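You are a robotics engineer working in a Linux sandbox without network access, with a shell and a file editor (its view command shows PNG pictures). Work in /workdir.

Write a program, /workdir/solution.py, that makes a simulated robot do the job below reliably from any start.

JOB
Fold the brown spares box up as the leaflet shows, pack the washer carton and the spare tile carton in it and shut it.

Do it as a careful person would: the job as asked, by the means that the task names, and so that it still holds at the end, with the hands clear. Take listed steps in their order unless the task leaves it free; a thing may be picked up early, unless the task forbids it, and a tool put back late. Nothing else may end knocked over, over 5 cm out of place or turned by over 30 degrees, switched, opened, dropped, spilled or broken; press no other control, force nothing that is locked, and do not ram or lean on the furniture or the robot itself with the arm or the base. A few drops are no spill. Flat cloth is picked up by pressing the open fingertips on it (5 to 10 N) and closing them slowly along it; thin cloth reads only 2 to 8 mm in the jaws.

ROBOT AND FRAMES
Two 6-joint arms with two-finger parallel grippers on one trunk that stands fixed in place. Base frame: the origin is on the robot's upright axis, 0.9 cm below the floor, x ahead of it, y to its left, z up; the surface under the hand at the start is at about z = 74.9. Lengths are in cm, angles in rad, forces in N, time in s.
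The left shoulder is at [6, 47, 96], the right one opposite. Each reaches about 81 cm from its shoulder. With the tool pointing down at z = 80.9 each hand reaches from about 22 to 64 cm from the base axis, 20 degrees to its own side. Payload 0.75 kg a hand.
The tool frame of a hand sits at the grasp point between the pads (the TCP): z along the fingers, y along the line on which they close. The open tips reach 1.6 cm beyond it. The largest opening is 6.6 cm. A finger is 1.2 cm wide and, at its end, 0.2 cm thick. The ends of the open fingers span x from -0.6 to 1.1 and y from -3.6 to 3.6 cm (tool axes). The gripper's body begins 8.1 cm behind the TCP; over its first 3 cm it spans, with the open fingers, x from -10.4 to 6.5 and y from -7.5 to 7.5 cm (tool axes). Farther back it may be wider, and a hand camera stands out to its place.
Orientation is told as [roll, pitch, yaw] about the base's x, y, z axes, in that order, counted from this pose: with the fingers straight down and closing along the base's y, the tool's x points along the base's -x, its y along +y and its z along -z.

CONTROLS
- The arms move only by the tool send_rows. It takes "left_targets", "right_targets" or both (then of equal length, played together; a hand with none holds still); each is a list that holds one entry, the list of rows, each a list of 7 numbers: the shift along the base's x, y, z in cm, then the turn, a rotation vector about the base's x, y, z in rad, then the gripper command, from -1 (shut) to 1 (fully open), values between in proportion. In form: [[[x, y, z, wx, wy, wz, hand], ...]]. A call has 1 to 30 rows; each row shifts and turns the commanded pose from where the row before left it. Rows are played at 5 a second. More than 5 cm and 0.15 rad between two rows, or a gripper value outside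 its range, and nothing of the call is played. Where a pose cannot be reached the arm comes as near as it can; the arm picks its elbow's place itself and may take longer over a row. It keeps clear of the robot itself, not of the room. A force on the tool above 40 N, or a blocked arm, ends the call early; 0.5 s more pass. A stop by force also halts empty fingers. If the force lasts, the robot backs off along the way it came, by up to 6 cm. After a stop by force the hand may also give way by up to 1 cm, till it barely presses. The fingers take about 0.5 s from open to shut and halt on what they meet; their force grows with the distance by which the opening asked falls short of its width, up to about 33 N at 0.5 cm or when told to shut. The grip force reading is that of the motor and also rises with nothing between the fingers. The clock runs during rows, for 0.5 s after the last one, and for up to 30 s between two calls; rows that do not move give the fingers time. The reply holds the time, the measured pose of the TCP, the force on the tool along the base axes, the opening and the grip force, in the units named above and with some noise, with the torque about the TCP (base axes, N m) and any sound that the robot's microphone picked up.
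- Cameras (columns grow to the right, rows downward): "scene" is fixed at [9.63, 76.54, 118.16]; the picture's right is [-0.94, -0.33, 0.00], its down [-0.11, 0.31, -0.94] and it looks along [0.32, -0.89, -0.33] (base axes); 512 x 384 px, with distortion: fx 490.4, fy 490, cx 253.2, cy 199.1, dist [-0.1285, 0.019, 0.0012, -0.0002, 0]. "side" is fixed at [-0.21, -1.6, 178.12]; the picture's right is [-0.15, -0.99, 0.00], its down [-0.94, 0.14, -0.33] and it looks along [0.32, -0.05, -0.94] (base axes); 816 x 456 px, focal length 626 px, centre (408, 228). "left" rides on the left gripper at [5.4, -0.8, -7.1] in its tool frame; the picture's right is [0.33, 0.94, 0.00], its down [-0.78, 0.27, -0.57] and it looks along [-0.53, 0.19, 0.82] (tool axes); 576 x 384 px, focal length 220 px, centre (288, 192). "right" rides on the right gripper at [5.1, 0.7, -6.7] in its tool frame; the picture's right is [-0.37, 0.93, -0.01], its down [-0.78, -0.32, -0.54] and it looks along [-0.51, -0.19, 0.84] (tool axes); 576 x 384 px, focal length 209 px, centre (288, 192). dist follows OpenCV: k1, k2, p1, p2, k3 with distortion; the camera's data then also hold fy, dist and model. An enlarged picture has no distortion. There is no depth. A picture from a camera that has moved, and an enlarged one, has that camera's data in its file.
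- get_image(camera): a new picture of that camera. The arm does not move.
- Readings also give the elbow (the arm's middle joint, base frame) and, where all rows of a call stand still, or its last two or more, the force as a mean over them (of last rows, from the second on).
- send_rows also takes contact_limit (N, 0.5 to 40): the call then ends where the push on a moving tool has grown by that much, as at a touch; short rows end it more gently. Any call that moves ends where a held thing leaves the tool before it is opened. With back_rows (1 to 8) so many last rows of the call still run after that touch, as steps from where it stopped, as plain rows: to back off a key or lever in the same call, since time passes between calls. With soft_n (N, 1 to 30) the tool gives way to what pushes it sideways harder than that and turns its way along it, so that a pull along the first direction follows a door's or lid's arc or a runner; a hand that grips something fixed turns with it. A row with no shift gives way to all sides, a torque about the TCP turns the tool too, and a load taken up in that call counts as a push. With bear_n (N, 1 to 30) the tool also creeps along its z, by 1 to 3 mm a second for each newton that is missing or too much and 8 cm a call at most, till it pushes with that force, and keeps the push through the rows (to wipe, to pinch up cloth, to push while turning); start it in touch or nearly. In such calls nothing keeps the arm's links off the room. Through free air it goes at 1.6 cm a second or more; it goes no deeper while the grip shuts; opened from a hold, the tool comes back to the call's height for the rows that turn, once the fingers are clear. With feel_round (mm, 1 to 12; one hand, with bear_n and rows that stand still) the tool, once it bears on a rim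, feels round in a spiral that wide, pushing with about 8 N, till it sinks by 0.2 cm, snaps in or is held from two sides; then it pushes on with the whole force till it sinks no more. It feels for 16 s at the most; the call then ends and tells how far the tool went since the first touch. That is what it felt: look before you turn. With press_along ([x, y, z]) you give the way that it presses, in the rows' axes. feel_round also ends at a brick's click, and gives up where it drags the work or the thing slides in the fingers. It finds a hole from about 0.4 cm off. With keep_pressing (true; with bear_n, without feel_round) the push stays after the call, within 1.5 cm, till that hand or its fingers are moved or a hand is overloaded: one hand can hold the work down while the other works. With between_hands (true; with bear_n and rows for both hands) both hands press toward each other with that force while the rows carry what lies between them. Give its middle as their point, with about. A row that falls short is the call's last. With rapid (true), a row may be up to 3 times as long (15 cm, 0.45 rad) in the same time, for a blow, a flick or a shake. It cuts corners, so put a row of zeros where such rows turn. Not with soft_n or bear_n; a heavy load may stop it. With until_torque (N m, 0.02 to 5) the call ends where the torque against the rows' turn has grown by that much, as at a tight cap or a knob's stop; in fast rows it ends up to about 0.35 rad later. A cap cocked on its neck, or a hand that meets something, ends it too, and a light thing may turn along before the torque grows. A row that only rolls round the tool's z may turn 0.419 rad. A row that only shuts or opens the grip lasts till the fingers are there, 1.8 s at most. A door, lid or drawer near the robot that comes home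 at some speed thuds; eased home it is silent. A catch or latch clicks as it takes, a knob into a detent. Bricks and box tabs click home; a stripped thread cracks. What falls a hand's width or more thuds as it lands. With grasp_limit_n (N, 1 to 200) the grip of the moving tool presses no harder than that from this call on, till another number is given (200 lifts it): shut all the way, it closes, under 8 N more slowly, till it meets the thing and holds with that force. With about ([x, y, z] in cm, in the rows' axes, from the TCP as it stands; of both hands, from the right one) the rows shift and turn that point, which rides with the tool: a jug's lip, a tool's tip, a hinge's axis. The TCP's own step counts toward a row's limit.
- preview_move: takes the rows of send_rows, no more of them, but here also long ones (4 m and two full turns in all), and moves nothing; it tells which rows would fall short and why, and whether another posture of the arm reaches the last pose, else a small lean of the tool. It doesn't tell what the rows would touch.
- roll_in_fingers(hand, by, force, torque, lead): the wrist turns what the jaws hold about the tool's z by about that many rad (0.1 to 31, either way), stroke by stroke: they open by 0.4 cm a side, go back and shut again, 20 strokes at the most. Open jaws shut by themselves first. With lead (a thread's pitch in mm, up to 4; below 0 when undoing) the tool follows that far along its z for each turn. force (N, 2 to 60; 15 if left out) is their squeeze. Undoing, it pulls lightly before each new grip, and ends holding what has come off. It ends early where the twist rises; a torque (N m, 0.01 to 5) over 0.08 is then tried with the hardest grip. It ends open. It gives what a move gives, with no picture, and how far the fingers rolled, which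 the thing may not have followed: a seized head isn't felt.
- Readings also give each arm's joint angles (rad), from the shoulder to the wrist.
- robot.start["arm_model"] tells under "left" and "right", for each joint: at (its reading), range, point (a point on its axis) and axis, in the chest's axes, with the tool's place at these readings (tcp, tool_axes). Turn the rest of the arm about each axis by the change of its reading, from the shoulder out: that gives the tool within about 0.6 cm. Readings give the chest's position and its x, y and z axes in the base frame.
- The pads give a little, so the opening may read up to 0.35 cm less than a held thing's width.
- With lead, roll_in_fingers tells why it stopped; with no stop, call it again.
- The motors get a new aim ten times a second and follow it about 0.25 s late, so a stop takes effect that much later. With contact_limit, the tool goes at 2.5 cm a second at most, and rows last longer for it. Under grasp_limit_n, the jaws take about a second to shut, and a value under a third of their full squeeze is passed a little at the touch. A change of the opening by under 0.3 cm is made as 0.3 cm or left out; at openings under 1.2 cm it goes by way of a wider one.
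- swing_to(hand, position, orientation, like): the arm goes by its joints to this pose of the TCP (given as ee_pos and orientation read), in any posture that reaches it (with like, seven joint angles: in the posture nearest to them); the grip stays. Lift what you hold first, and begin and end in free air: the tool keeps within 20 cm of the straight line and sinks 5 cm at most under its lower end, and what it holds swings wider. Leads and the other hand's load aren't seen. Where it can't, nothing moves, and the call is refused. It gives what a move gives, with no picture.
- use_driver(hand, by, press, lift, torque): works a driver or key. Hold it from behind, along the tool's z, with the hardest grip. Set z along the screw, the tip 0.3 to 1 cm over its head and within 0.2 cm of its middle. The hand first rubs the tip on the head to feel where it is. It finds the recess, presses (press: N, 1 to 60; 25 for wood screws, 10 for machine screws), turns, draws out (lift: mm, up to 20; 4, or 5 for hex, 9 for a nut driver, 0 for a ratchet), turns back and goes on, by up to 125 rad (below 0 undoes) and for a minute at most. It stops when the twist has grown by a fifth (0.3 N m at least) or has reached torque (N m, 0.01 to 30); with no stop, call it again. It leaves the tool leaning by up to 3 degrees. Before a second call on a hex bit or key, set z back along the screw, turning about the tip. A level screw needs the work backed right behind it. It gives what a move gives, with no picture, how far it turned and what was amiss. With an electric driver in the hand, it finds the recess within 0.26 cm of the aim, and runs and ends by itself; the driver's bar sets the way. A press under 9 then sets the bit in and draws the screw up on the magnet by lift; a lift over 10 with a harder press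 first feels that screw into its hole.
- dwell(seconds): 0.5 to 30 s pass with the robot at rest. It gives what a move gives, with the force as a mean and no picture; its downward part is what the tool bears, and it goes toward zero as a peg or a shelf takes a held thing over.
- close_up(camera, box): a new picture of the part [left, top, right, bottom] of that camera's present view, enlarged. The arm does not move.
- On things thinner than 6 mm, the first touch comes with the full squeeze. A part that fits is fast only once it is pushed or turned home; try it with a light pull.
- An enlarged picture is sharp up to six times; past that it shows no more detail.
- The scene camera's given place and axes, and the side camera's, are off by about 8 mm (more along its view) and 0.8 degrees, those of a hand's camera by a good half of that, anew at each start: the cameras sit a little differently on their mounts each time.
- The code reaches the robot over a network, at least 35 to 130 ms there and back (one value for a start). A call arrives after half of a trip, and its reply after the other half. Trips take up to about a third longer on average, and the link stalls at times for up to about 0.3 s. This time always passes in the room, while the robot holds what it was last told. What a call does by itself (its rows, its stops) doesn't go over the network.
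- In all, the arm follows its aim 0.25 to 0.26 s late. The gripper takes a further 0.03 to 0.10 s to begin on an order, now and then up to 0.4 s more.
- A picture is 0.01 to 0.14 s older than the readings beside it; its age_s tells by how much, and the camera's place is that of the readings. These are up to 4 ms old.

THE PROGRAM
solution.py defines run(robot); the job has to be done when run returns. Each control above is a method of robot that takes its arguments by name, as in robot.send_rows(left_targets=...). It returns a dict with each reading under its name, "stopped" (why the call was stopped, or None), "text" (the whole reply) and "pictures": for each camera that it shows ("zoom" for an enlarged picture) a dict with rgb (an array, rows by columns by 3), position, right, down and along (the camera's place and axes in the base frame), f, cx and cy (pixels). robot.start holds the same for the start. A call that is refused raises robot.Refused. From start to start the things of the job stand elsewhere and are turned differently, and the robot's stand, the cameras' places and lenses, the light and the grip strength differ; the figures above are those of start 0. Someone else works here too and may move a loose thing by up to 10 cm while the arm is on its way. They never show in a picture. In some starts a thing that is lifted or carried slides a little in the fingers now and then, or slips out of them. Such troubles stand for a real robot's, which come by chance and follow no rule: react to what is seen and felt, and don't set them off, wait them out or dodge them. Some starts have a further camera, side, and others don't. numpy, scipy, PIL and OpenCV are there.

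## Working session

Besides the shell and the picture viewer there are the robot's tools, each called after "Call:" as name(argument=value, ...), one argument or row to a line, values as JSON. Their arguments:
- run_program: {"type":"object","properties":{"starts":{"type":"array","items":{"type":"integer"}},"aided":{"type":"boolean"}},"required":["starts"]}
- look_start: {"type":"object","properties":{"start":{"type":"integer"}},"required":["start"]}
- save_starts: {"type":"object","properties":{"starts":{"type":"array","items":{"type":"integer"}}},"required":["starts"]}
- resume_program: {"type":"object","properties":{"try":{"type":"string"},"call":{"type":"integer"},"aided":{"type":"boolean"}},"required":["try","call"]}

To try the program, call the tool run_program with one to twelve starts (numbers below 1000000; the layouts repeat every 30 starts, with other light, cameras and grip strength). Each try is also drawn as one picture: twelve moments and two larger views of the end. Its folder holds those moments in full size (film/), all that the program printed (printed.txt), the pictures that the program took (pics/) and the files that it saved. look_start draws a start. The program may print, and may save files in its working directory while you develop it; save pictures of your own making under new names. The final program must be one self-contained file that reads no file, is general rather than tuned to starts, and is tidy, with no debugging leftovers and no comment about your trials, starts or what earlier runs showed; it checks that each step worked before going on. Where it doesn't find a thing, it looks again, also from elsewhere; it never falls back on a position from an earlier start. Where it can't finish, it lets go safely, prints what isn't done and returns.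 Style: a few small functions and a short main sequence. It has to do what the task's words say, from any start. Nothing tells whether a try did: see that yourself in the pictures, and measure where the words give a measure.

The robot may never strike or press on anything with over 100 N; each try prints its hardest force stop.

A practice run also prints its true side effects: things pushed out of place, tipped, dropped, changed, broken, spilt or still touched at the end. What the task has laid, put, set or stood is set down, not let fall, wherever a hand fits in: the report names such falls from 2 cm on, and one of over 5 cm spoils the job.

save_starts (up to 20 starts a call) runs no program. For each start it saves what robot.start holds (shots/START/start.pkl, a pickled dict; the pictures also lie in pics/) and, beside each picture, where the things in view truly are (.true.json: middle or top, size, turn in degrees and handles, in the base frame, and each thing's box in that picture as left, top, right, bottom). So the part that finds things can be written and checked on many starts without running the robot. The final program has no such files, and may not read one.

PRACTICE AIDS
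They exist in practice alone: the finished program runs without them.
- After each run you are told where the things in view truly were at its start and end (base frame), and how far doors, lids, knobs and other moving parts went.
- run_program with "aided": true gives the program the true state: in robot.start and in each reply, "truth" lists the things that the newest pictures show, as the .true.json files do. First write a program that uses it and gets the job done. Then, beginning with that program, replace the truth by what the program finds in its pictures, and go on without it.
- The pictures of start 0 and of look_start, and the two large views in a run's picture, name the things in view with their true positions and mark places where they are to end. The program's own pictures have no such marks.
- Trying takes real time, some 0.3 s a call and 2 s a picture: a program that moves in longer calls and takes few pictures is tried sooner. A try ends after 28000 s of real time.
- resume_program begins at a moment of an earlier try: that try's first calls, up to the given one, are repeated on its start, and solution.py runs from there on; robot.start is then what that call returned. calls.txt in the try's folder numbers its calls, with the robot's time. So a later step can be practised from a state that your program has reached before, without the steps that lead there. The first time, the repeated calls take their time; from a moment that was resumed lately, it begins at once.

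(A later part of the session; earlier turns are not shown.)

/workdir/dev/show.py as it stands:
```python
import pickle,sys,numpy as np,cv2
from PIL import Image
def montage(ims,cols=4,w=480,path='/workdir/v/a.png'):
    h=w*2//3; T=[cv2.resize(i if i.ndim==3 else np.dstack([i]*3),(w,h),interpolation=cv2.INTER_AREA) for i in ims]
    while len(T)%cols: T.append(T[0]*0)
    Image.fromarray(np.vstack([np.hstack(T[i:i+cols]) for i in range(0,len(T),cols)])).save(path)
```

```bash
cd /workdir && cat src/d_cartons.py src/e_sides.py src/f_front.py
```

```text
# ---------------------------------------------------------------- cartons

CARTONS = {"washer carton": "green", "spare tile carton": "white"}


def apart(a, b):
    return norm(a[:2, 3] - b[:2, 3])


def spot_carton(rig, views, name):
    evidence = mosaic(views, CARTONS[name], rig.box.pose[2, 3] + 2) * (MAP[..., 0] < 64)
    score, pose = match(evidence, [CARTON], 1.2)[0]
    return pose if score > 0.4 else None


def find_cartons(rig, names):
    """Where the cartons lie, in the bench's frame."""
    places = dict.fromkeys(names)
    for arm in (rig.left, rig.right, rig.left):
        views = rig.survey(arm)
        places = {name: spot_carton(rig, views, name) if place is None else place for name, place in places.items()}
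        if all(place is not None for place in places.values()):
            return places
    raise Failed("a carton is not to be seen")


def carton_grip(rig, place, others):
    """(cost, arm, tool pose in the carton's frame) of the most upright grip that keeps off the other carton."""
    grips = []
    for arm, along, across, off in product(rig.arms, (0, 15, -15, 30, -30), (0, 12, -12), (0, 1.5, -1.5)):
        grip = shift(off, 0, 0.6 + abs(along) / 100 + abs(across) / 35) @ turn(Y, along) @ turn(X, across) @ tool(ZERO, -Z, Y)
        room = min([(abs(apply(inv(other) @ place @ grip, tip(y))) - CARTON[0])[:2].max()
                    for other in others for y in (3.4, -3.4)], default=2)
        grips.append((abs(along) + 3 * abs(across) + 8 * abs(off) + 70 * (arm is rig.right) + 80 * max(0, 1.2 - room), arm, grip))
    for cost, arm, grip in sorted(grips, key=lambda entry: entry[0]):
        flip = rig.either_way(arm, [place @ grip, shift(z=3) @ place @ grip, place @ grip @ shift(z=-8)])
        if flip is not None:
            return cost, arm, grip @ flip
    raise Failed("a carton is out of reach")


def pick(rig, name, places):
    """Lift a carton a little. Gives the arm, the grip and where the carton lay, or None if it is not in the hand."""
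    place, others = places[name], [place for other, place in places.items() if other != name]
    _, arm, grip = carton_grip(rig, place, others)
    rig.retire(rig.other(arm))
    rig.swing(arm, place @ grip @ shift(z=-8), OPEN)
    seen = spot_carton(rig, [rig.view(arm)], name)
    if seen is None or apart(seen, place) > 2 or abs(seen[:3, 0] @ place[:3, 0]) < 0.95:
        return None
    place = seen if seen[:3, 0] @ place[:3, 0] > 0 else seen @ turn(Z, 180)
    rig.move({arm: [shift(z=3) @ place @ grip, place @ grip]}, 1)
    rig.jaws(arm, 0, 6)
    rig.move({arm: shift(z=2.8) @ place @ grip}, 1)
    if arm.opening > 1:
        return arm, grip, place
    rig.let_go(arm, OPEN)
    return None


def set_aside(rig, arm, grip, place):
    """Put the held carton down: the left hand to the left of the workplace, the right one within the left's reach."""
    card, green = (cv2.blur(mosaic(rig.surveys[rig.left], layer, rig.box.pose[2, 3]), (5, 5)) for layer in ("card", "green"))
    free = (card < -0.5) & (green < 0) | (norm(MAP - place[:3, 3], axis=2) < 5) | (card > 0.6) & (arm is rig.right)
    room = cv2.distanceTransform(np.uint8(free), cv2.DIST_L2, 5) * CELL
    wish = [35, 28, 0] if arm is rig.left else [34, 0, 0]
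    cost = norm(MAP - wish, axis=2) + 10 * np.maximum(0, 5.5 - room) + 30 * np.maximum(0, wish[1] - 4 - MAP[..., 1])
    spot = MAP.reshape(-1, 3)[cost.argmin()]
    goal = shift(*spot) @ turn(Z, heading(place[:, 0]) + heading(spot - arm.points[0]) - heading(place[:3, 3] - arm.points[0]))
    rig.move({arm: shift(z=2.8) @ goal @ grip}, 2)
    if arm.opening > 1:
        rig.move({arm: goal @ grip}, 0.7)
    rig.let_go(arm, OPEN, (0, 0, 7))


def clear_workplace(rig, names):
    """Set the cartons aside where they are not in the way, and tell where they lie."""
    for _ in range(10):
        places = find_cartons(rig, names)
        in_way = [name for name in names if places[name][1, 3] < 22 or places[name][0, 3] > 48]
        if not in_way:
            return places
        name = min(in_way, key=lambda name: carton_grip(rig, places[name], [places[other] for other in names if other != name])[0])
        held = pick(rig, name, places)
        if held:
            set_aside(rig, *held)
    raise Failed("the cartons could not be set aside")


# ---------------------------------------------------------------- the sides

def crease(name):
    """A frame on the bench under the middle of a crease, with X toward the flat panel."""
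    panel = PANELS[name]
    return shift(*panel.corners[[0, -1], :2].mean(0)) @ turn(Z, heading(panel.axis) + 90)


def straddle(x, tilt, gap, z=CARD):
    """The tool across a crease, with its inner fingertip at x and its wrist leaning inward."""
    return tool([x - 0.2, 0, z], lean(tilt, 180), X, -gap / 2 - 0.2)


def take_up(rig, arm, name, poses):
    """Set the frame to a place on a crease where the arm reaches the poses, and give the hand's turn for them."""
    for along in (0, 2, -2, 4, -4):
        rig.frame = rig.box.pose @ crease(name) @ shift(y=along)
        flip = rig.either_way(arm, poses + [shift(z=6) @ poses[0]])
        if flip is not None:
            return flip
    raise Failed(f"the {name} is out of reach")


def prise(rig, arm, name, slant):
    """Start a side that lies nearly flat: pin the floor with one finger, bite the edge with the other and tip the hand."""
    angle = rig.box.folds[name]
    flat, edge = angle < 5, (4.5 - 0.15j) * polar(angle)
    x, top = edge.real + (0.4 if flat else 0.7) - OPEN, 24 if flat else 36
    flip = take_up(rig, arm, name, [straddle(x, 0, OPEN), straddle(x, top, OPEN)])
    start = straddle(x, -slant if flat else -1, OPEN) @ flip
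    rig.swing(arm, shift(z=6) @ start, OPEN)
    rig.move({arm: shift(z=0.6 + edge.imag) @ start})
    rig.move({arm: start}, 0.3)
    rig.bear(arm, [Way(start)] * 4, 27)
    rig.jaws(arm, 4.8, 10 if flat else 5)
    if arm.opening > 5.3:
        inner = apply(flip, tip(-arm.opening / 2 - 0.15))
        pivot = apply(rig.now(arm), inner)
        start = shift(*pivot - apply(start, inner)) @ start
        rig.bear(arm, [Way(turn(-Y, tilt, pivot) @ start) for tilt in range(3, top + 1, 3)], 24)
        rig.wait(6)
    rig.move({arm: Way(rig.told(arm).pose, -8 * Z, arm.opening + 0.4)})
    rig.move({arm: shift(z=0.4) @ rig.told(arm).pose})
    rig.move({arm: Way(shift(z=6) @ rig.told(arm).pose, gap=OPEN)})
    rig.box.expect(name, 10 if flat else 22, 10)


def pinch_fold(rig, arm, name, length, top, lean_most):
    """Fold a started panel over to top degrees, one finger pinning the card while the other sweeps it in."""
    angle, edge = rig.box.folds[name], length - 0.15j
    pin = max((edge * polar(angle)).real + 0.55 - OPEN, -length - 0.8) + 0.15j
    depth, upright = (edge * polar(angle) - pin).imag, 90 + lean_most
    flip = take_up(rig, arm, name, [straddle(pin.real, 0, OPEN), straddle(pin.real, lean_most, OPEN)])
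    sweep, back = [], []
    for fold in np.linspace(angle, top if pin.real < 0.7 - length else min(top, 130), 16):
        if fold < upright:
            span = edge * polar(fold) - pin
            tilt = np.degrees(np.angle(span) - np.arcsin(min(1, depth / abs(span))))
            tilt = np.clip(tilt, lean_most * (fold - angle) / (upright - angle), lean_most)
            gap = (span / polar(tilt)).real
        else:
            span = (-pin.real * polar(lean_most).imag - 0.15j) * polar(fold) - pin
            tilt, gap = np.angle(span, deg=True), abs(span)
        sweep.append(Way(straddle(pin.real, tilt, gap) @ flip, gap=gap))
        back = sweep[-1:] + back if fold > 100 else []
    start, gap = straddle(pin.real, 0, OPEN) @ flip, min(OPEN, 2.5 - pin.real)
    end = straddle(pin.real, 0.8 * lean_most, gap) @ flip
    rig.swing(arm, shift(z=6) @ start, OPEN)
    rig.move({arm: shift(z=0.6) @ start}, pause=0)
    rig.move({arm: start}, 0.4)
    rig.bear(arm, [Way(start)] * 3 + sweep, 23, 0.25)
    rig.wait(6)
    rig.bear(arm, back[::2] + [Way(end, gap=gap)], 20, 0.7)
    rig.move({arm: [end, Way(shift(z=6) @ start, gap=OPEN)]}, 0.7)
    rig.box.expect(name, 0.58 * fold, 15)


def raise_side(rig, arm, name):
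    slants, tops = cycle((2.2, 1.4, 3, 0.6, 3.8)), [150, 152, 160, 170]
    for _ in range(14):
        if rig.box.folds[name] > (79 if tops else 68):
            return
        if rig.box.folds[name] < 20:
            prise(rig, arm, name, next(slants))
        elif tops:
            pinch_fold(rig, arm, name, 4.5, tops.pop(0), 25)
        rig.look(arm)
    raise Failed(f"the {name} does not stay up")


def route(rig, goal):
    """Poses that lead the blank to goal over as little as may be of what is not bare bench."""
    start, random = rig.box.pose, np.random.default_rng(0)
    ends = np.array([[*pose[:2, 3], heading(pose[:, 0])] for pose in (start, goal)])
    ends[1, 2] = ends[0, 2] + wrap(ends[1, 2] - ends[0, 2])
    paths = np.linspace(*ends, 25)[None]
    if norm((ends[1] - ends[0]) / [6, 6, 20]) > 1:
        waves = np.sin(np.outer(np.linspace(0, np.pi, 25), [1, 2])) / [1, 2]
        detours = random.normal(size=(1000, 2, 3))
        paths = paths + waves @ (detours * [4, 4, 0.15 * abs(ends[1, 2] - ends[0, 2])])
        blocked = ramp(mosaic(rig.survey(rig.right) + rig.surveys[rig.left], "card", start[2, 3]), -0.6, -0.1) * np.where(MAP[..., 0] > 29, 1, 0.1)
        for corners in rig.box.shape():
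            cv2.fillPoly(blocked, [np.int32(cell(apply(start, 1.1 * corners)))], 0)
        blocked = cv2.GaussianBlur(blocked + 2 * (MAP[..., 0] < TRUNK + 1), (0, 0), 1 / CELL)
        rim = np.vstack([np.linspace(corners, np.roll(corners, 1, 0), 3)[1:].reshape(-1, 3) for corners in rig.box.shape()])
        swept = paths[..., :2] @ [[1], [1j]] + polar(paths[..., 2:]) * (rim[:, :2] @ [1, 1j])
        cost = sample(blocked, cell(np.stack([swept.real, swept.imag], -1)).reshape(1000, -1, 2)).sum(1)
        paths = paths[np.argsort(cost + 0.5 * (detours ** 2).sum((1, 2)) + np.maximum(0, 33 - paths[..., 0]).sum(1))]
    return [shift(x, y) @ turn(Z, yaw) for x, y, yaw in paths[0]]


def follows(rig, arm, poses):
    """How many of the poses an arm can go through in one sweep."""
    q = arm.posture(rig.frame @ poses[0])
    for count, pose in enumerate(poses):
        if not rig.reaches(arm, pose):
            return count
        q, reached = arm.solve(rig.frame @ pose, q)
        if not reached:
            return count
    return len(poses)


def slide(rig, goal):
    """Take the box by a side, which is raised for that if need be, and slide it to goal."""
    for _ in range(8):
        if apart(rig.box.pose, goal) < 1.3 and rig.box.pose[:3, 0] @ goal[:3, 0] > np.cos(0.07):
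            return
        path, holds = route(rig, goal), []
        rig.frame = rig.bench()
        for (arm, name), jaws in product(product(rig.arms[::-1], ("right side", "left side")), (X, -X)):
            grip = crease(name) @ tool(1.5 * Z, -Z, jaws)
            count = follows(rig, arm, [pose @ grip for pose in path])
            holds.append((count * (1 + (rig.box.folds[name] > 70)), count, arm, name, grip))
        _, count, arm, name, grip = max(holds, key=lambda hold: hold[0])
        if count < 2:
            break
        if rig.box.folds[name] < 70:
            rig.look(arm)
            raise_side(rig, arm, name)
            continue
        rig.retire(rig.other(arm))
        rig.swing(arm, shift(z=6) @ path[0] @ grip, 4)
        rig.move({arm: path[0] @ grip})
        rig.jaws(arm, 0, 15)
        rig.move({arm: [shift(z=0.3) @ pose @ grip for pose in path[:count]] + [path[count - 1] @ grip]}, 0.8)
        rig.let_go(arm, 4)
        rig.box.pose = rig.bench() @ path[count - 1]
        rig.box.expect(name, rig.box.folds[name], 5)
        rig.look(arm)
    raise Failed("the box could not be brought between the hands")


def fold_sides(rig):
    for arm in (rig.right, rig.left):
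        slide(rig, WORKPLACE)
        rig.look(arm)
        raise_side(rig, arm, arm.name + " side")


# ---------------------------------------------------------------- the ears and the front wall

LOCKED = {"front wall": 89.4, "wall top": 82, "inner wall": 97, "left side": 89, "right side": 89,
          "left front ear": 90, "right front ear": 90}


def own_end(rig, arm):
    """1 for the arm at the lid's end of the box, -1 for the one at the front."""
    return 1 if arm is rig.right else -1


def hold_down(rig, arm, y, z, force, gap=0):
    end = own_end(rig, arm)
    pose = tool([0, y, z + 0.4], lean(45, 90 * end), end * X)
    rig.swing(arm, shift(z=7.7 - z) @ pose, gap)
    rig.move({arm: shift(z=0.6) @ pose}, pause=0)
    rig.move({arm: [pose, Way(pose, -force * Z)]}, 0.4)


def fold_ear(rig, arm, name, top):
    """Sweep an ear round with one finger, past square, since it springs back."""
    end, side = own_end(rig, arm), np.sign(PANELS[name].hinge[0])

    def finger(angle, off=0, force=0):
        along, behind = (turn(Z, side * end * a)[:3, :3] @ (end * Y) for a in (angle, angle - 90))
        tilt = 0.3 * behind * [side * behind[0] < 0, 1, 0] + 0.05 * end * Y
        at = [7.8 * side, 6.33 * end, 1 + 0.6 * abs(behind[1])] + (4.1 - 0.25 * end) * along
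        return Way(tool(at + (off + 0.15 + abs(behind) @ [0.1, 0.55, 0]) * behind, -Z - tilt, end * X, 1.6 * side * end),
                   -force * behind)

    angle = rig.box.folds[name]
    rig.swing(arm, shift(z=5) @ finger(angle, 1.6).pose, 3)
    rig.move({arm: finger(angle, 1.6)})
    rig.move({arm: [finger(a, 0, a / 60) for a in np.linspace(angle, top, 12)]}, 0.7)
    rig.wait(10)
    rig.move({arm: [finger(120), finger(100), finger(85), shift(z=5) @ finger(85).pose]}, 0.8)
    rig.box.expect(name, 84, 15)


def fold_ears(rig):
    slide(rig, WORKPLACE)
    for arm, pair in ((rig.right, " back ear"), (rig.left, " front ear")):
        holder = rig.other(arm)
        rig.frame = rig.box.pose
        rig.retire(arm)
        hold_down(rig, holder, 0.5 + 9.5 * own_end(rig, holder), CARD, 16)
        for side in ("right", "left"):
            fold_ear(rig, arm, side + pair, 136)
            rig.box.expect(side + " side", rig.box.folds[side + " side"], 5)
        rig.retire(arm)
        rig.let_go(holder, 0, (0, 0, 7))
        rig.look(arm)


def front_hand(y, z, tilt, gap=0, force=(0, 0)):
    """The left hand on the middle line, told by its outer fingertip."""
    return Way(tool([0, y, z], lean(tilt, 270), -Y, gap / 2), np.array([0, *force]), gap)


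def rolling_hand(y, z, tilt, gap=0, force=(0, 0)):
    """The same, told by its inner fingertip."""
    return Way(tool([0, y, z], lean(tilt, 270), -Y, -gap / 2), np.array([0, *force]), gap)


def raise_front(rig):
    """The right hand tips the box by a side, so that the left one gets under the front wall, and then holds it."""
    left, right = rig.arms
    grip = tool([7.65, 0.5, 1.6], lean(35, 90), X)
    tipped = [turn(-X, angle, 6.65 * Y) @ grip for angle in (9, 18)]
    rig.swing(left, rolling_hand(-18, 7, 42).pose, 0)
    rig.swing(right, shift(0.5, 0, 5) @ grip, 4)
    rig.move({right: [shift(0.5) @ grip, grip]})
    rig.jaws(right, 0, 18)
    rig.move({right: tipped})
    rig.move({left: [rolling_hand(-17.5, 2, 42), rolling_hand(-13.5, 1.2, 42)]})
    rig.move({right: [tipped[0], grip, Way(grip, -14 * Z)]}, 0.5)
    rig.move({left: [rolling_hand(-10, 2.5, 42, 0, (1, 1)), rolling_hand(-7, 3.5, 42, 0, (3, 0))]}, 0.6)


def roll_front(rig):
    """Roll the inner wall over the ears, squeeze it against the front wall and push it down."""
    left = rig.left
    rig.move({left: rolling_hand(-6.8, 8.3, 40, 4.8, (2, 0))}, 0.6)
    rig.move({left: [rolling_hand(-4.4, 7.7, 35, 4.8, (3, -1)), rolling_hand(-2.9, 6, 30, 4.8, (2, -3)),
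                     rolling_hand(-2.6, 4.85, 22, 4.6, (1, -4))]}, 0.5)
    rig.move({left: [rolling_hand(-2.9, 3.1, 10, 4, (0, -3)), rolling_hand(-2.9, 1.5, 0, 4, (0, -2)),
                     rolling_hand(-2.9, 0.45, 0, 4, (-1, -1))]}, 0.4)
    rig.move({left: [rolling_hand(-5.2, 0.45, 0, 1.6), rolling_hand(-5.8, 0.45, 0, 1)]}, 0.3)
    rig.jaws(left, 0)
    rig.move({left: Way(rig.now(left), -15 * Z)}, pause=3)
    rig.let_go(left, 4)


def lock_front(rig):
    """Press on the wall's top till the tabs click into their slots."""
    top = tool([0, -6.15, 4.85], lean(10, 270), -X)
    rig.swing(rig.left, shift(z=3) @ top, 3)
    rig.move({rig.left: shift(z=0.45) @ top})
    for force in (6, 12, 18, 26):
        rig.move({rig.left: Way(top, -force * Z)}, pause=3)
    rig.move({rig.left: shift(z=4) @ top})


def fold_front(rig):
    slide(rig, WORKPLACE)
    rig.frame, rig.heard = rig.box.pose, ""
    raise_front(rig)
    roll_front(rig)
    lock_front(rig)
    rig.retire(rig.left)
    rig.let_go(rig.right, 3)
    for name, angle in LOCKED.items():
        rig.box.expect(name, angle, 1)
    rig.look(rig.left)
```

```bash
cd /workdir && cat dev/tail.py dev/g1.py dev/mk.sh dev/m.py dev/off3.py
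```

```text
# ---- development aids
import pickle,time,functools,traceback
from PIL import Image
np.set_printoptions(precision=2,suppress=True,linewidth=200)
TN=lambda n:'brown spares box '+{'flap':'lid flap','left wing':'left lid wing','right wing':'right lid wing'}.get(n,n)
AB=lambda n:''.join(w[0] for w in n.split()).upper()
class D: n=0; truth={}; t=0; t0=time.time(); log=None; k=0; r=None
def L(*a):
    if D.log is None: D.log=open('log.txt','w')
    print(D.n,*a,file=D.log,flush=True)
_call=Rig.call
def call(s,c,**k):
    r=_call(s,c,**k); D.n+=1; D.t=r.get('time',D.t)
    if 'time' in r: D.r=r
    D.last=r
    if r.get('truth'): D.truth={t['name']:t for t in r['truth']}
    for key in r:
        if 'reach' in key or key=='heard' or key=='stopped' and r[key]: L('  !!',key,str(r[key])[:110])
    return r
Rig.call=call
def tang(n): return D.truth.get(TN(n),{}).get('now',np.nan)
def tall(): return ' '.join(f'{AB(n)}={tang(n):.0f}' for n in PANELS if abs(tang(n))>.5)
def draw(box,v):
    a=v.rgb.astype(np.uint8).copy(); seen=inv(v.camera())@box.pose
    for c in box.shape():
        p=apply(seen,c)
        if p[:,2].min()>1: cv2.polylines(a,[np.int32(v.pixels(p)*16)],True,(0,255,255),1,cv2.LINE_AA,4)
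    return a
def snap(rig,name,cams=('scene',),at=(0,3,3),size=16):
    ims=[]
    for cam in cams:
        if cam in('left','right'): im=rig.call('get_image',camera=cam)['pictures'][cam]['rgb']
        else:
            c=rig.cams[cam]; d=apply(rig.box.pose,at)-c['position']; z=d@c['along']; u=c['cx']+c['f']*(d@c['right'])/z; v=c['cy']+c['f']*(d@c['down'])/z; w=size*c['f']/z
            im=rig.call('close_up',camera=cam,box=[u-w,v-w*.75,u+w,v+w*.75])['pictures']['zoom']['rgb']
            if cam=='side': im=im[:,104:712]
        ims.append(cv2.resize(im,(512,384),interpolation=cv2.INTER_AREA))
    Image.fromarray(np.hstack(ims)).save(f'snap_{D.n:04d}_{name}.png')
_fit=Box.fit
def fit(s,views,reach):
    f=_fit(s,views,reach); D.fit=f
    if not sound(f): L('  unsound',views[0].arm.name,len(views),f.good,f.bad,round(f.strain))
    return f
Box.fit=fit
_look=Worker.look
def look(s,arm,*a,**k):
    P=s.box.pose; v=_look(s,arm,*a,**k); b=s.box; f=D.fit; d=difference(inv(P)@b.pose,np.eye(4))
    L(f'  look {arm.name[0]} ({b.pose[0,3]:.1f},{b.pose[1,3]:.1f},{heading(b.pose[:,0]):.0f}) moved {d[0]:.1f},{d[1]:.1f},{np.degrees(d[5]):.0f} fit {f.good}/{f.bad}/{f.strain:.0f}',' '.join(f'{AB(n)}={a:.0f}/{tang(n):.0f}' for n,a in b.folds.items() if abs(a)>.5 or abs(tang(n))>.5))
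    return v
Worker.look=look
def traced(f):
    @functools.wraps(f)
    def g(*a,**k):
        L(f.__name__,*[x.name if isinstance(x,Arm) else round(x,1) if isinstance(x,float) else x for x in a if isinstance(x,(str,int,float,Arm))],f't={D.t:.0f}/{time.time()-D.t0:.0f}')
        return f(*a,**k)
    return g
for _n in 'pick set_aside prise pinch_fold route fold_ear raise_front roll_front lock_front start_lid fold_flap pack lift_lid lower_lid tuck_flap press_lid'.split():
    if _n in globals(): globals()[_n]=traced(globals()[_n])
_jaws=Rig.jaws
def jaws(s,arm,gap,limit=200):
    _jaws(s,arm,gap,limit)
    if limit<200 or gap==0: L('  jaws',arm.name[0],gap,limit,'->',arm.opening,D.r[arm.name+'_gripper_force'],s.frame[:3,:3].T@D.r[arm.name+'_ft_force'],apply(s.now(arm),tip())-apply(s.told(arm).pose,tip()))
Rig.jaws=jaws
_bear=Rig.bear
def bear(s,arm,ways,force,step=1.5):
    o=[]
    for w in ways:
        _bear(s,arm,[w],force,step); e=apply(s.now(arm),tip())-apply(s.told(arm).pose,tip()); o.append(f'{-arm.force[2]:.0f}/{arm.felt[2]:.0f}/{e[0]:.1f}/{arm.opening:.1f}')
    L('    bear',*o)
Rig.bear=bear
def mark(rig,name):
    st=dict(n=D.n,truth=D.truth,arms=[a.__dict__ for a in rig.arms],box={k:v for k,v in rig.box.__dict__.items() if k!='parts'},rig={k:v for k,v in rig.__dict__.items() if k not in('robot','arms','left','right','box','surveys')})
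    pickle.dump(st,open(f'ck_{name}.pkl','wb')); L('CK',name,tall(),f't={D.t:.0f}/{time.time()-D.t0:.0f}')
def restore(st,robot=None):
    rig=Worker.__new__(Worker); rig.__dict__.update(st['rig']); rig.robot=robot; rig.arms=rig.left,rig.right=Arm.__new__(Arm),Arm.__new__(Arm)
    for a,d in zip(rig.arms,st['arms']): a.__dict__.update(d)
    rig.box=Box(rig.arms); rig.box.__dict__.update(st['box']); rig.surveys={a:[] for a in rig.arms}; D.n=st['n']; D.truth=st['truth']; return rig
def begin(robot,ck=None):
    if ck: return restore(pickle.load(open(f'/workdir/runs/{ck}.pkl','rb')),robot)
    rig=Worker(robot); rig.cams={k:{a:b for a,b in v.items() if a!='rgb'} for k,v in robot.start['pictures'].items()}; return rig
_view=Worker.view
def view(s,arm):
    v=_view(s,arm)
    st=dict(n=D.n,truth=D.truth,arms=[a.__dict__ for a in s.arms],box={k:x for k,x in s.box.__dict__.items() if k!='parts'},rig={'frame':s.frame},hand=arm.name,f=v.focus,png=cv2.imencode('.png',D.last['pictures'][arm.name]['rgb'])[1])
    with open('views.pkl','ab') as f: pickle.dump(st,f)
    return v
Worker.view=view
def run(robot):
    try: go(robot)
    except Exception as e: L(' < '.join(f'{x.name}:{x.lineno}' for x in traceback.extract_tb(e.__traceback__)[::-1]),repr(e)[:200]); print('FAILED')
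    L('END',tall(),f't={D.t:.0f}/{time.time()-D.t0:.0f}')
def go(robot):
    rig=begin(robot)
    rig.retire(*rig.arms); rig.find_box(); rig.calibrate(rig.right); rig.survey(rig.left); rig.calibrate(rig.left); mark(rig,'cal')
    clear_workplace(rig,list(CARTONS)); mark(rig,'clear')
    fold_sides(rig); mark(rig,'sides')
    fold_ears(rig); mark(rig,'ears')
    fold_front(rig); mark(rig,'front')
#!/bin/bash
cd /workdir; cat $(ls src/*.py | grep -v z_main) dev/tail.py dev/$1.py > solution.py; python3 -m py_compile solution.py
import glob,sys,numpy as np,cv2
from PIL import Image
run=sorted(glob.glob('/workdir/runs/*'))[-1] if len(sys.argv)<2 or sys.argv[1]=='-' else glob.glob('/workdir/runs/'+sys.argv[1]+'*')[0]
fs=sorted(glob.glob(run+'/snap_*.png')); T=[]
if len(sys.argv)>2: fs=eval('fs['+sys.argv[2]+']')
for f in fs:
    im=np.array(Image.open(f))
    for i in range(0,im.shape[1],512):
        t=im[:,i:i+512].copy(); cv2.putText(t,f.split('snap_')[1][:-4],(4,18),0,.6,(255,255,0),2); T.append(t)
c=4 if len(T)>6 else 3 if len(T)!=4 else 2
while len(T)%c: T.append(T[0]*0)
im=Image.fromarray(np.vstack([np.hstack(T[i:i+c]) for i in range(0,len(T),c)]))
if c==4: im=im.resize((im.size[0]*3//4,im.size[1]*3//4),Image.LANCZOS)
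im.save('/workdir/v/a.png'); print(run,len(fs))
import glob,json,os
for f in sorted(glob.glob('/workdir/src/[a-y]*.py'))+['/workdir/dev/tail.py','/workdir/dev/show.py']: exec(compile(open(f).read(),f,'exec'))
L=lambda *a:None
def load(run):
    d=glob.glob(f'/workdir/runs/{run}')[0]; out=[]
    with open(d+'/views.pkl','rb') as f:
        while f.peek(1): out.append(pickle.load(f))
    return out
def mkview(rig,st):
    a=getattr(rig,st['hand']); d=[x for x in st['arms'] if x['name']==a.name][0]; a.joints,a.opening=d['joints'],d['opening']
    return View(a,dict(f=st['f'],cx=288,cy=192,rgb=cv2.imdecode(st['png'],1)))
```

```bash
cd /workdir && wc -l dev/s1.py && grep -n "^def " dev/s1.py && cat dev/e16.py dev/e18.py dev/e19.py
```

```text
202 dev/s1.py
1:def ang(g,n): return thing(g,n)['now']
2:def allang(g): return ' '.join(f"{''.join(w[0] for w in t['name'][17:].split()).upper()}={t['now']:.0f}" for t in sorted(g.r['truth'],key=lambda t:t['name']) if 'now' in t and abs(t['now'])>.5)
3:def st(g,tag,h=None):
5:def up(z): return frame(p=[0,0,z])
6:def stroke(g,h,s,y,th,phi,jaw,G=11,P=20,shut=False,hold=6):
18:def take(g,h,s,y,th,jaw):
28:def park(g,name,to):
33:def away(h): return tool([0,SG[h]*20,12],lean(20,AZ[h]),-X if h=='right' else X)
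34:def holdpose(h,x,y,z=.3,t=45): return tool([x,y,z+.55*np.sin(np.radians(t))],lean(t,AZ[h]),X*SG[h])
35:def hold(g,h,x,y,P=16,t=45):
38:def unhold(g,h): g.move(**{h:[g.plan(h),up(7)@g.plan(h)]})
39:def sidefold(g,h,s,y,th,top=165):
52:def home(g,*hs):
55:def ear(g,h,s,top=160):
65:def gripside(g,h,s,y,t=35,P=14):
68:def front(g):
75:def roll(g):
88:def LID(b): return hinge(np.array([0,6.65,.15]),X,np.radians(b))
90:def gripfront(g):
92:def letgo(g,h,w=3):
94:def TILT(a): return up(a/50)@hinge(np.array([0,-6.8,0]),X,np.radians(a))
95:def back(g):
106:def flap(g):
110:def wingfold(g,s,y=17,th=25,top=172,hold=10):
120:def pack(g,c,s):
125:def U(y,z,t,w=0,F=(0,0)): return tool([0,y,z],lean(t,90),-Y,[.25,w/2+.1,1.6]),np.array([0,*F]),w
126:def liftlid(g):
129:def shut(g):
146:def pinchfold(g,h,at,out,L,th,top,sg,P=22,tmax=28,hold=3,name=None):
166:def V(y,z,F=(0,0),t=58,w=2.75): return tool([0,y,z],lean(t,270),-Y,[.25,w/2,1.6]),np.array([0,*F]),w
167:def liftlid(g):
170:def shut(g):
184:def shut(g):
def run(robot):
    g=begin(robot,ck='045_start25/ck_h'); g.B=truebox(g); home(g,'left')
    letgo(g,'right'); g.move(right=tool([5,30,22],lean(20,90),-Y),joint=True); st(g,'free'); g.B=truebox(g)
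    gripfront(g); g.B=planar(g,35.5,4,180); g.move(up(.2)@FG); back(g); flap(g)
    letgo(g,'left'); hold(g,"left",0,9.3,P=22,t=42); st(g,'hold')
    g.move(right=frame(p=[0,3,2])@g.plan('right')); g.move(right=up(5)@g.plan('right')); st(g,'flap'); g.B=truebox(g); g.mark('k')
    wingfold(g,1); wingfold(g,-1,hold=20); g.mark('l'); g.move(right=tool([5,30,22],lean(20,90),X),joint=True); unhold(g,'left'); home(g,'left'); st(g,'end'); g.mark('m'); g.snap('end',at=(0,12,4))
def run(robot):
    g=begin(robot,ck='051_start25/ck_i'); flap(g)
    letgo(g,'right',5); letgo(g,'left'); home(g,'left'); st(g,'flap')
    for s,n in((1,'right lid wing'),(-1,'left lid wing')):
        for i in range(2):
            g.B=truebox(g); pinchfold(g,'right',[s*7.25,18,.15],s*X,3.65,ang(g,n),165,s,name=n)
    g.move(right=tool([5,30,22],lean(20,90),X),joint=True); g.B=truebox(g); g.mark('m')
    pack(g,(40.8,30.2),-1); pack(g,(29.8,30.1),1); g.B=truebox(g); g.mark('n')
    if min(ang(g,'right lid wing'),ang(g,'left lid wing'))>85: liftlid(g); g.mark('n2'); shut(g)
def run(robot):
    g=begin(robot,ck='058_start25/ck_o')
    def C(e,F=(0,0),a=5.3):
        e=np.radians(e); p=np.array([6.65-a*np.cos(e)+.15*np.sin(e),4.8+a*np.sin(e)]); d=p-[6.8,3.2]
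        return U(*p,np.degrees(np.arctan2(d[1],-d[0])),np.hypot(*d)-.1,F)
    def P(e,th,F=(0,0),o=0,r=2.9):
        H=LID(90)@hinge(np.array([0,11.15,.15]),X,np.radians(90-e))@hinge(np.array([0,23.5,.15]),X,np.radians(th)); return V(*(app(H,[0,23.5+r,-o])[1:]-[1.56,2.5]),F)
    def s(t):
        b,l,f=ang(g,'back wall'),ang(g,' lid'),ang(g,'lid flap'); H=truebox(g)@LID(b)@hinge(np.array([0,11.15,.15]),X,np.radians(l))@hinge(np.array([0,23.5,.15]),X,np.radians(f))
        print(t,b,l,f,'tip on flap',app(inv(H)@g.B@g.now('left'),[.25,-g.r['left_opening']/2-.2,1.6])-[0,23.5,0],'err',app(g.now('left'),TIP)-app(g.plan('left'),TIP),app(inv(g.B),truebox(g)[:3,3]),g.r['left_ft_force'])
    def r(t): print(t,*app(g.now('right'),[[.25,g.r['right_opening']/2+.1,1.6],[.25,-g.r['right_opening']/2,1.6]]),g.r['right_ft_force'])
    E=lambda:180-ang(g,'back wall')-ang(g,' lid'); c=22
    for i in range(4):
        g.move(right=C(c,(0,-1.5)),v=.3); s('low'); r('')
        if abs(E()-21)<1: break
        c+=21-E()
    e=E(); th=ang(g,'lid flap'); g.B=truebox(g)
    g.move([P(e,th,o=1.2),P(e,th)],v=.5); s('land'); R=g.plan('right')
    for t,f in((70,1),(86,2),(94,2.5),(102,3)):
        g.move(P(e,t,(f,-.7)),(R,-f*Y-1.5*Z),v=.3); s(t)
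    g.move(V(-6.8,3.5,(6,0)),(R,-6*Y-1.5*Z),v=.3); s('c'); r(''); g.snap('c',('left','scene'),at=(0,-4,6),size=8)
    for z,e in((3.1,16),(2.8,13),(2.5,10)): g.move(V(-6.8,z,(5,-1)),C(e,(-5,-2)),v=.3); s(z); r('')
    g.snap('d',('left','scene'),at=(0,-4,6),size=8); g.mark('q')
    g.move(V(-6.8,2.7),C(8,(0,-2)),v=.3); s('relax'); g.move(V(-9,4.3)); s('off'); g.move(V(-13,7))
    g.move(right=C(-1,(0,-10)),hold=3); s('g'); r(''); g.mark('p'); g.move(right=[g.now('right'),frame(p=[0,1,8])@g.now('right')],v=.5); s('free'); g.snap('free',('left','scene'),at=(0,-4,6),size=12); g.call('dwell',seconds=30); s('later')
```

```bash
cd /workdir && sed -n 28,38p dev/s1.py && sed -n 86,202p dev/s1.py
```

```text
def park(g,name,to):
    t=thing(g,name); B=g.B; g.B=planar(g,0,0,0); c=np.array([*t['centre'][:2],.5]); a=np.radians((t['yaw']+90)%180-90); y=[-np.sin(a),np.cos(a),0]
    g.move(tool(c+5*Z,-Z,y),joint=True,gl=6.6); g.move(tool(c,-Z,y)); g.move(gl=0,grasp_limit_n=6,hold=5); g.move(tool(c+5*Z,-Z,y))
    g.move(tool([*to,5],-Z,Y),v=3); g.move(tool([*to,.55],-Z,Y)); g.move(gl=6.6); g.move(tool([*to,9],-Z,Y)); g.B=B
AZ={'left':270,'right':90}; SG={'left':-1,'right':1}
def away(h): return tool([0,SG[h]*20,12],lean(20,AZ[h]),-X if h=='right' else X)
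def holdpose(h,x,y,z=.3,t=45): return tool([x,y,z+.55*np.sin(np.radians(t))],lean(t,AZ[h]),X*SG[h])
def hold(g,h,x,y,P=16,t=45):
    k='g'+h[0]; H=holdpose(h,x,y,t=t)
    g.move(**{h:up(7)@H,k:0},joint=True,grasp_limit_n=10); g.move(**{h:up(.6)@H},hold=0); g.move(**{h:[H,(H,-P*Z)]},v=.4)
def unhold(g,h): g.move(**{h:[g.plan(h),up(7)@g.plan(h)]})
    g.move(g.now('left'))
    g.move(gl=4); g.move(up(6)@g.plan('left')); st(g,'free'); g.snap('end',size=14)
def LID(b): return hinge(np.array([0,6.65,.15]),X,np.radians(b))
FG=tool([0,-6.3,1.3],-Z,-Y)
def gripfront(g):
    g.move(up(5)@FG,joint=True,gl=4,grasp_limit_n=200); g.move(FG); g.move(gl=0,hold=3); st(g,'front','left')
def letgo(g,h,w=3):
    T=g.now(h); g.move(**{h:T}); g.move(**{'g'+h[0]:w},hold=2); g.move(**{h:up(6)@T})
def TILT(a): return up(a/50)@hinge(np.array([0,-6.8,0]),X,np.radians(a))
def back(g):
    t=26; g.move([TILT(t/2)@FG,TILT(t)@FG]); st(g,'tilt')
    for s in(1,-1):
        H=g.now('left')@inv(FG)@LID(-3); print(diff(H,TILT(t)),app(H,[0,20,0]))
        G=lambda y,a=0:H@hinge(np.array([s*7.25,0,.15]),-s*Y,np.radians(a))@tool([s*9.7,y,.15],-Y,Z)
        g.move(right=G(29),joint=True,gr=6.6); g.move(right=G(19.3)); g.move(gr=0,hold=2); st(g,'wing','right')
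        g.move(right=[G(19.3,a) for a in(20,40,60,80,80,80,40)]); g.move(gr=2,hold=2); g.move(right=G(29,40)); st(g,'rest')
    G=lambda y:tool([0,y,.15],-Y,Z)
    g.move(right=H@G(29),joint=True,gr=6.6); g.move(right=H@G(20.5)); g.move(gr=0,hold=2); st(g,'lid','right')
    A=np.linspace(0,1,10)[1:]
    g.move([(TILT(t*max(0,1-2*a)-3*a)@FG,-8*Z*(a>.55)) for a in A],[TILT(t*max(0,1-2*a))@LID(88*a)@G(20.5) for a in A]); st(g,'up','right'); g.mark('i')
def flap(g):
    G=lambda y,b,a=0:LID(b)@hinge(np.array([0,23.5,.15]),X,np.radians(a))@tool([0,y,.15],-Y,Z)
    g.move([(FG,-8*Z)],[G(20.5,b) for b in(75,60,45)]); g.move(gr=1.3,hold=2); g.move(right=G(24.7,45)); g.move(gr=0,hold=2); st(g,'flap','right')
    g.move(right=[(G(24.7,b,a),2*Y) for b,a in((40,20),(30,40),(20,60),(10,80),(0,100))],v=.7); st(g,'down','right')
def wingfold(g,s,y=17,th=25,top=172,hold=10):
    h='right'; jaw=X; W=3.65
    rad=lambda a:np.array([s*np.cos(np.radians(a)),0,np.sin(np.radians(a))])
    P=lambda a,r: np.array([s*7.25,y,.15])+r*rad(a)+.15*rad(a-90)
    T=lambda p,F=np.zeros(3),t=25,w=5,o=0: (tool(p,rv(s*Y*np.radians(o))@lean(t,90),jaw,[.25,(w/2+.05)*s,1.6]),F,w)
    e=P(th,W); zl=.5; o=6
    g.move(right=T([e[0]+s*.9,y,6],o=o)[0],gr=5,joint=True); g.move(right=T([e[0]+s*.9,y,zl],o=o))
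    g.move(right=[T([e[0],y,zl],-4*rad(th),o=o)]+[T(P(a,W)-[0,0,1.2],-rad(a)*np.interp(a,[30,70],[4,0])+rad(a+90)*1.55*np.radians(a),o=o) for a in range(35,90,10)],v=.5); st(g,'up',h)
    g.move(right=[T(P(a,2.7),rad(a+90)*1.8*np.radians(a)) for a in np.linspace(100,top,7)],v=.5); st(g,'over',h); print(app(g.now(h),[.25,-2.5*s,1.6]))
    g.call('dwell',seconds=hold); g.move(right=[T(P(a,2.9)) for a in(150,120,100)]+[T(P(90,6.5))],v=.7); st(g,'rest',h)
def pack(g,c,s):
    B=g.B; g.B=planar(g,0,0,0); c=np.array([*c,.5])
    g.move(tool(c+6*Z,-Z,Y),joint=True,gl=6.6); g.move(tool(c,-Z,Y)); g.move(gl=0,grasp_limit_n=6,hold=5); g.move(tool(c+8*Z,-Z,Y)); w=g.r['left_opening']; g.B=B
    T=lambda z:tool([s*2.9,.7,z],-Z,-X)
    g.move(T(8),v=2.5); g.move(T(.85),v=1); g.move(gl=w+.6,grasp_limit_n=200,hold=2); g.move(T(8)); st(g,'packed','left')
def U(y,z,t,w=0,F=(0,0)): return tool([0,y,z],lean(t,90),-Y,[.25,w/2+.1,1.6]),np.array([0,*F]),w
def liftlid(g):
    g.move(right=U(27,10,42)[0],joint=True,gr=0); gripfront(g); g.move(TILT(14)@FG); g.move(right=[U(24,6,42),U(19.5,4.8,42)]); g.move(FG,U(15.5,4.8,48),v=.5); st(g,'under'); g.snap('under',('scene',),at=(0,8,6))
    letgo(g,'left'); H=holdpose('left',0,-6,4.85,45); g.move(up(3)@H,joint=True,gl=3.5); g.move([H,(H,-12*Z)],v=.7); st(g,'held')
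def shut(g):
    def T(a,l,t,w,F=0,b=90):
        L=LID(b)@hinge(np.array([0,11.15,.15]),X,np.radians(l)); return U(*app(L,[0,11.15+a,0])[1:],t,w,F*L[1:3,2])
    def C(e,F=(0,0)):
        e=np.radians(e); d=np.array([-np.cos(e),np.sin(e)]); o=np.array([6.65+.15*d[1],4.8])-[6.8,3.2]; a=-o@d+np.sqrt((o@d)**2-o@o+6.7**2); p=o+a*d
        return U(*(p+[6.8,3.2]),np.degrees(np.arctan2(p[1],-p[0])),6.6,F)
    def L(y,z,F=(0,0)): return tool([0,y,z],lean(40,270),-X,[-.3,0,1.6]),np.array([0,*F])
    def P(e,th,F=0,o=0,r=2.4):
        H=LID(90)@hinge(np.array([0,11.15,.15]),X,np.radians(90-e))@hinge(np.array([0,23.5,.15]),X,np.radians(th)); return L(*app(H,[0,23.5+r,-o])[1:],F*H[1:3,2])
    def s(t): st(g,t); print(app(g.now('left'),[-.3,0,1.6]),*app(g.now('right'),[[.25,3.4,1.6],[.25,-3.3,1.6]])); g.snap(t,('scene',),at=(0,3,6),size=14)
    g.move(right=[T(4,5,52,3,1,75),T(3,30,50,6.6,2),T(4.5,55,45,6.6,1.5)],v=.6); s('a')
    g.move([g.plan('left'),L(-10.5,7)]); g.move(L(-9.5,10.5),C(23,(-.5,-2))); s('b')
    g.move([P(23,58,0,1.5),P(23,58),P(23,75,3),P(23,93,5)],[C(23,(-.5,-2))]*2+[C(23,(-2.5,-1)),C(23,(-4.5,-1))],v=.4); s('c')
    g.move(L(-5.9,5.5,(4,-1)),C(14,(-4,-3)),v=.4); s('d')
    g.move(L(-5.6,5.5,(5,-1)),C(12,(-5,-5)),v=.4); s('e'); g.mark('o')
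    g.move(L(-6.2,5.5,(0,-1)),C(5,(-1,-8)),v=.4); s('f')
    g.move(L(-10,8)); g.move(right=C(-1,(0,-10)),hold=3); s('g'); g.mark('p'); g.move(right=up(8)@g.plan('right'),v=.5); s('free'); g.call('dwell',seconds=30); s('later')
def pinchfold(g,h,at,out,L,th,top,sg,P=22,tmax=28,hold=3,name=None):
    k='g'+h[0]; at=np.array(at,float); rad=lambda a:np.exp(1j*np.radians(a))
    edge=lambda a:(L-.15j)*rad(a)
    I=max(edge(th).real+.55-6.6,-L-.8)+.15j
    def T(t,w,F=P,z=0):
        j=out*np.cos(t)+Z*np.sin(t)
        return tool(at+out*(I.real-.2)+(.15+z)*Z,out*np.sin(t)-Z*np.cos(t),sg*j,[.25,-sg*(w/2+.2),1.6]),-F*Z,w
    b=(edge(th)-I).imag; tm=np.radians(tmax); r=abs(I.real)*np.sin(tm); W=[]
    if I.real>-L: top=min(top,130)
    for a in np.linspace(th,top,int((top-th)/8)+2):
        if a<90+tmax:
            d=edge(a)-I; t=min(tm,max(np.angle(d)-np.arcsin(min(1,b/abs(d))),tm*(a-th)/(90+tmax-th))); w=(d*np.exp(-1j*t)).real
        else: d=(r-.15j)*rad(a)-I; t,w=np.angle(d),abs(d)
        W.append((a,t,w))
    g.move(**{h:T(0,6.6,0,6)[0],k:6.6},joint=True,grasp_limit_n=200); g.move(**{h:[T(0,6.6,0,.6)]},hold=0); g.move(**{h:[T(0,6.6,0),T(0,6.6)]},v=.4); st(g,'down',h)
    for i in range(0,len(W),4):
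        g.move(**{h:[T(t,w) for a,t,w in W[i:i+4]]},v=.15); a,t,w=W[i:i+4][-1]; n=g.now(h)
        print(f' a={a:.0f} is {ang(g,name):.0f} t={np.degrees(t):.0f}/{np.degrees(np.arcsin(n[:3,2]@out)):.0f} w={w:.2f}/{g.r[h+"_opening"]} G={g.r[h+"_gripper_force"]}',app(n,TIP)-app(g.plan(h),TIP),g.B[:3,:3].T@g.r[h+'_ft_force'])
    g.call('dwell',seconds=hold)
    g.move(**{h:[T(t,w) for a,t,w in W[::-2] if a>100]+[T(tm*.8,min(6.6,2.5-I.real)),T(tm*.8,min(6.6,2.5-I.real),0),T(0,6.6,0,6)]},v=.7); st(g,'rest',h)
def V(y,z,F=(0,0),t=58,w=2.75): return tool([0,y,z],lean(t,270),-Y,[.25,w/2,1.6]),np.array([0,*F]),w
def liftlid(g):
    g.move(right=U(27,10,42)[0],joint=True,gr=0); gripfront(g); g.move(TILT(14)@FG); g.move(right=[U(24,6,42),U(19.5,4.8,42)]); g.move(FG,U(15.5,4.8,48),v=.5); st(g,'under')
    letgo(g,'left'); g.B=truebox(g); H=holdpose('left',0,-5.9,4.85,45); g.move(up(3)@H,joint=True,gl=3.5); g.move([H,(H,-12*Z)],v=.7); st(g,'held')
def shut(g):
    def T(a,l,t,w,F=0,b=90):
        L=LID(b)@hinge(np.array([0,11.15,.15]),X,np.radians(l)); return U(*app(L,[0,11.15+a,0])[1:],t,w,F*L[1:3,2])
    def C(e,F=(0,0)):
        e=np.radians(e); d=np.array([-np.cos(e),np.sin(e)]); o=np.array([6.65+.15*d[1],4.8])-[6.9,3.2]; a=-o@d+np.sqrt((o@d)**2-o@o+6.7**2); p=o+a*d
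        return U(*(p+[6.9,3.2]),np.degrees(np.arctan2(p[1],-p[0])),6.6,F)
    def s(t): st(g,t); print(app(g.now('left'),[.25,1.22,1.6]),g.r['left_opening'],*app(g.now('right'),[[.25,3.4,1.6],[.25,-3.3,1.6]])); g.snap(t,('scene',),at=(0,3,6),size=14)
    g.move(right=[T(4,5,52,3,1,75),T(3,30,50,6.6,2),T(4.5,55,45,6.6,1.5),C(32,(-1,-2))],v=.6); s('a')
    g.move([V(-7.1,2.8),V(-11,5)]); g.move(V(-10,6.8),C(22,(-.5,-2))); s('b'); g.mark('o')
    g.move([V(-8.6,5.6),V(-7.6,4.5,(3,0)),V(-6.8,4.2,(8,0))],[C(22,(-.5,-2)),C(22,(-3,-1)),C(22,(-8,0))],v=.4,hold=2); s('c')
    g.move(V(-6.8,2.5,(7,-4)),C(14,(-7,-1)),v=.4); s('d')
    g.move(V(-6.8,2.5,(2,-2)),C(9,(-2,-4)),v=.4); s('e')
    g.move([V(-8.5,3.2),V(-10,5)],C(7,(0,-4)),v=.5); s('f')
    g.move(right=C(-1,(0,-10)),hold=3); s('g'); g.mark('p'); g.move(right=[g.now('right'),up(8)@g.now('right')],v=.5); s('free'); g.call('dwell',seconds=30); s('later')
def shut(g):
    def T(a,l,t,w,F=0,b=90):
        L=LID(b)@hinge(np.array([0,11.15,.15]),X,np.radians(l)); return U(*app(L,[0,11.15+a,0])[1:],t,w,F*L[1:3,2])
    def C(e,F=(0,0),a=5.3):
        e=np.radians(e); p=np.array([6.65-a*np.cos(e)+.15*np.sin(e),4.8+a*np.sin(e)]); d=p-[6.8,3.2]
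        return U(*p,np.degrees(np.arctan2(d[1],-d[0])),np.hypot(*d)-.1,F)
    def P(e,th,F=(0,0),o=0,r=2.8):
        H=LID(90)@hinge(np.array([0,11.15,.15]),X,np.radians(90-e))@hinge(np.array([0,23.5,.15]),X,np.radians(th)); return V(*(app(H,[0,23.5+r,-o])[1:]-[1.5,2.12]),F)
    def s(t): st(g,t); print(app(g.now('left'),[.25,1.22,1.6]),app(g.plan('left'),[.25,1.22,1.6]),g.r['left_opening'],*app(g.now('right'),[[.25,g.r['right_opening']/2+.1,1.6],[.25,-g.r['right_opening']/2,1.6]]),g.r['left_ft_force'],g.r['right_ft_force']); g.snap(t,('scene',),at=(0,3,6),size=14)
    g.B=truebox(g)
    H=g.plan('left'); g.move([(H,-12*Z+f*Y) for f in(1,2,3,2,0)],[T(4,5,52,3,1,75),T(4,28,52,6.5,2),C(43,(-3,-1)),C(28,(-2,-2)),C(28,(0,-3))],v=.6); s('a')
    H=g.now('left'); g.move([H,frame(p=[0,-1,1.5])@H,frame(p=[0,-7,2.5])@H],v=.7); g.move(V(-12,7)[0],gl=2.45); g.B=truebox(g); e=180-ang(g,'back wall')-ang(g,' lid'); th=ang(g,'lid flap'); s('b'); g.snap('l',('left',)); g.mark('o')
    g.move([P(e,th,o=1.2),P(e,th),P(21,th+6,(0,-1))],v=.5); s('b2')
    gap=app(g.now('right'),[.25,-g.r['right_opening']/2,1.6])[1]-6.9; print('gap',gap); g.B=g.B@frame(p=[0,gap,0]); R=g.plan('right')
    g.move([P(21,75,(2,-1)),P(20,92,(4,-.5)),V(-6.8,3.75,(8,0))],[(R,-2*Y-Z),(R,-4*Y-Z),(R,-8*Y-Z)],v=.4,hold=2); s('c')
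    g.move(V(-6.8,2.3,(7,-4)),v=.4); s('d')
    g.move(V(-6.8,2.3,(2,-6)),C(9,(-2,-3)),v=.4); s('e')
    g.move([g.now('left'),V(-8.5,3.4),V(-10,5)],v=.5); s('f')
    g.move(right=C(-1,(0,-10)),hold=3); s('g'); g.mark('p'); g.move(right=[g.now('right'),frame(p=[0,1,8])@g.now('right')],v=.5); s('free'); g.call('dwell',seconds=30); s('later')
```

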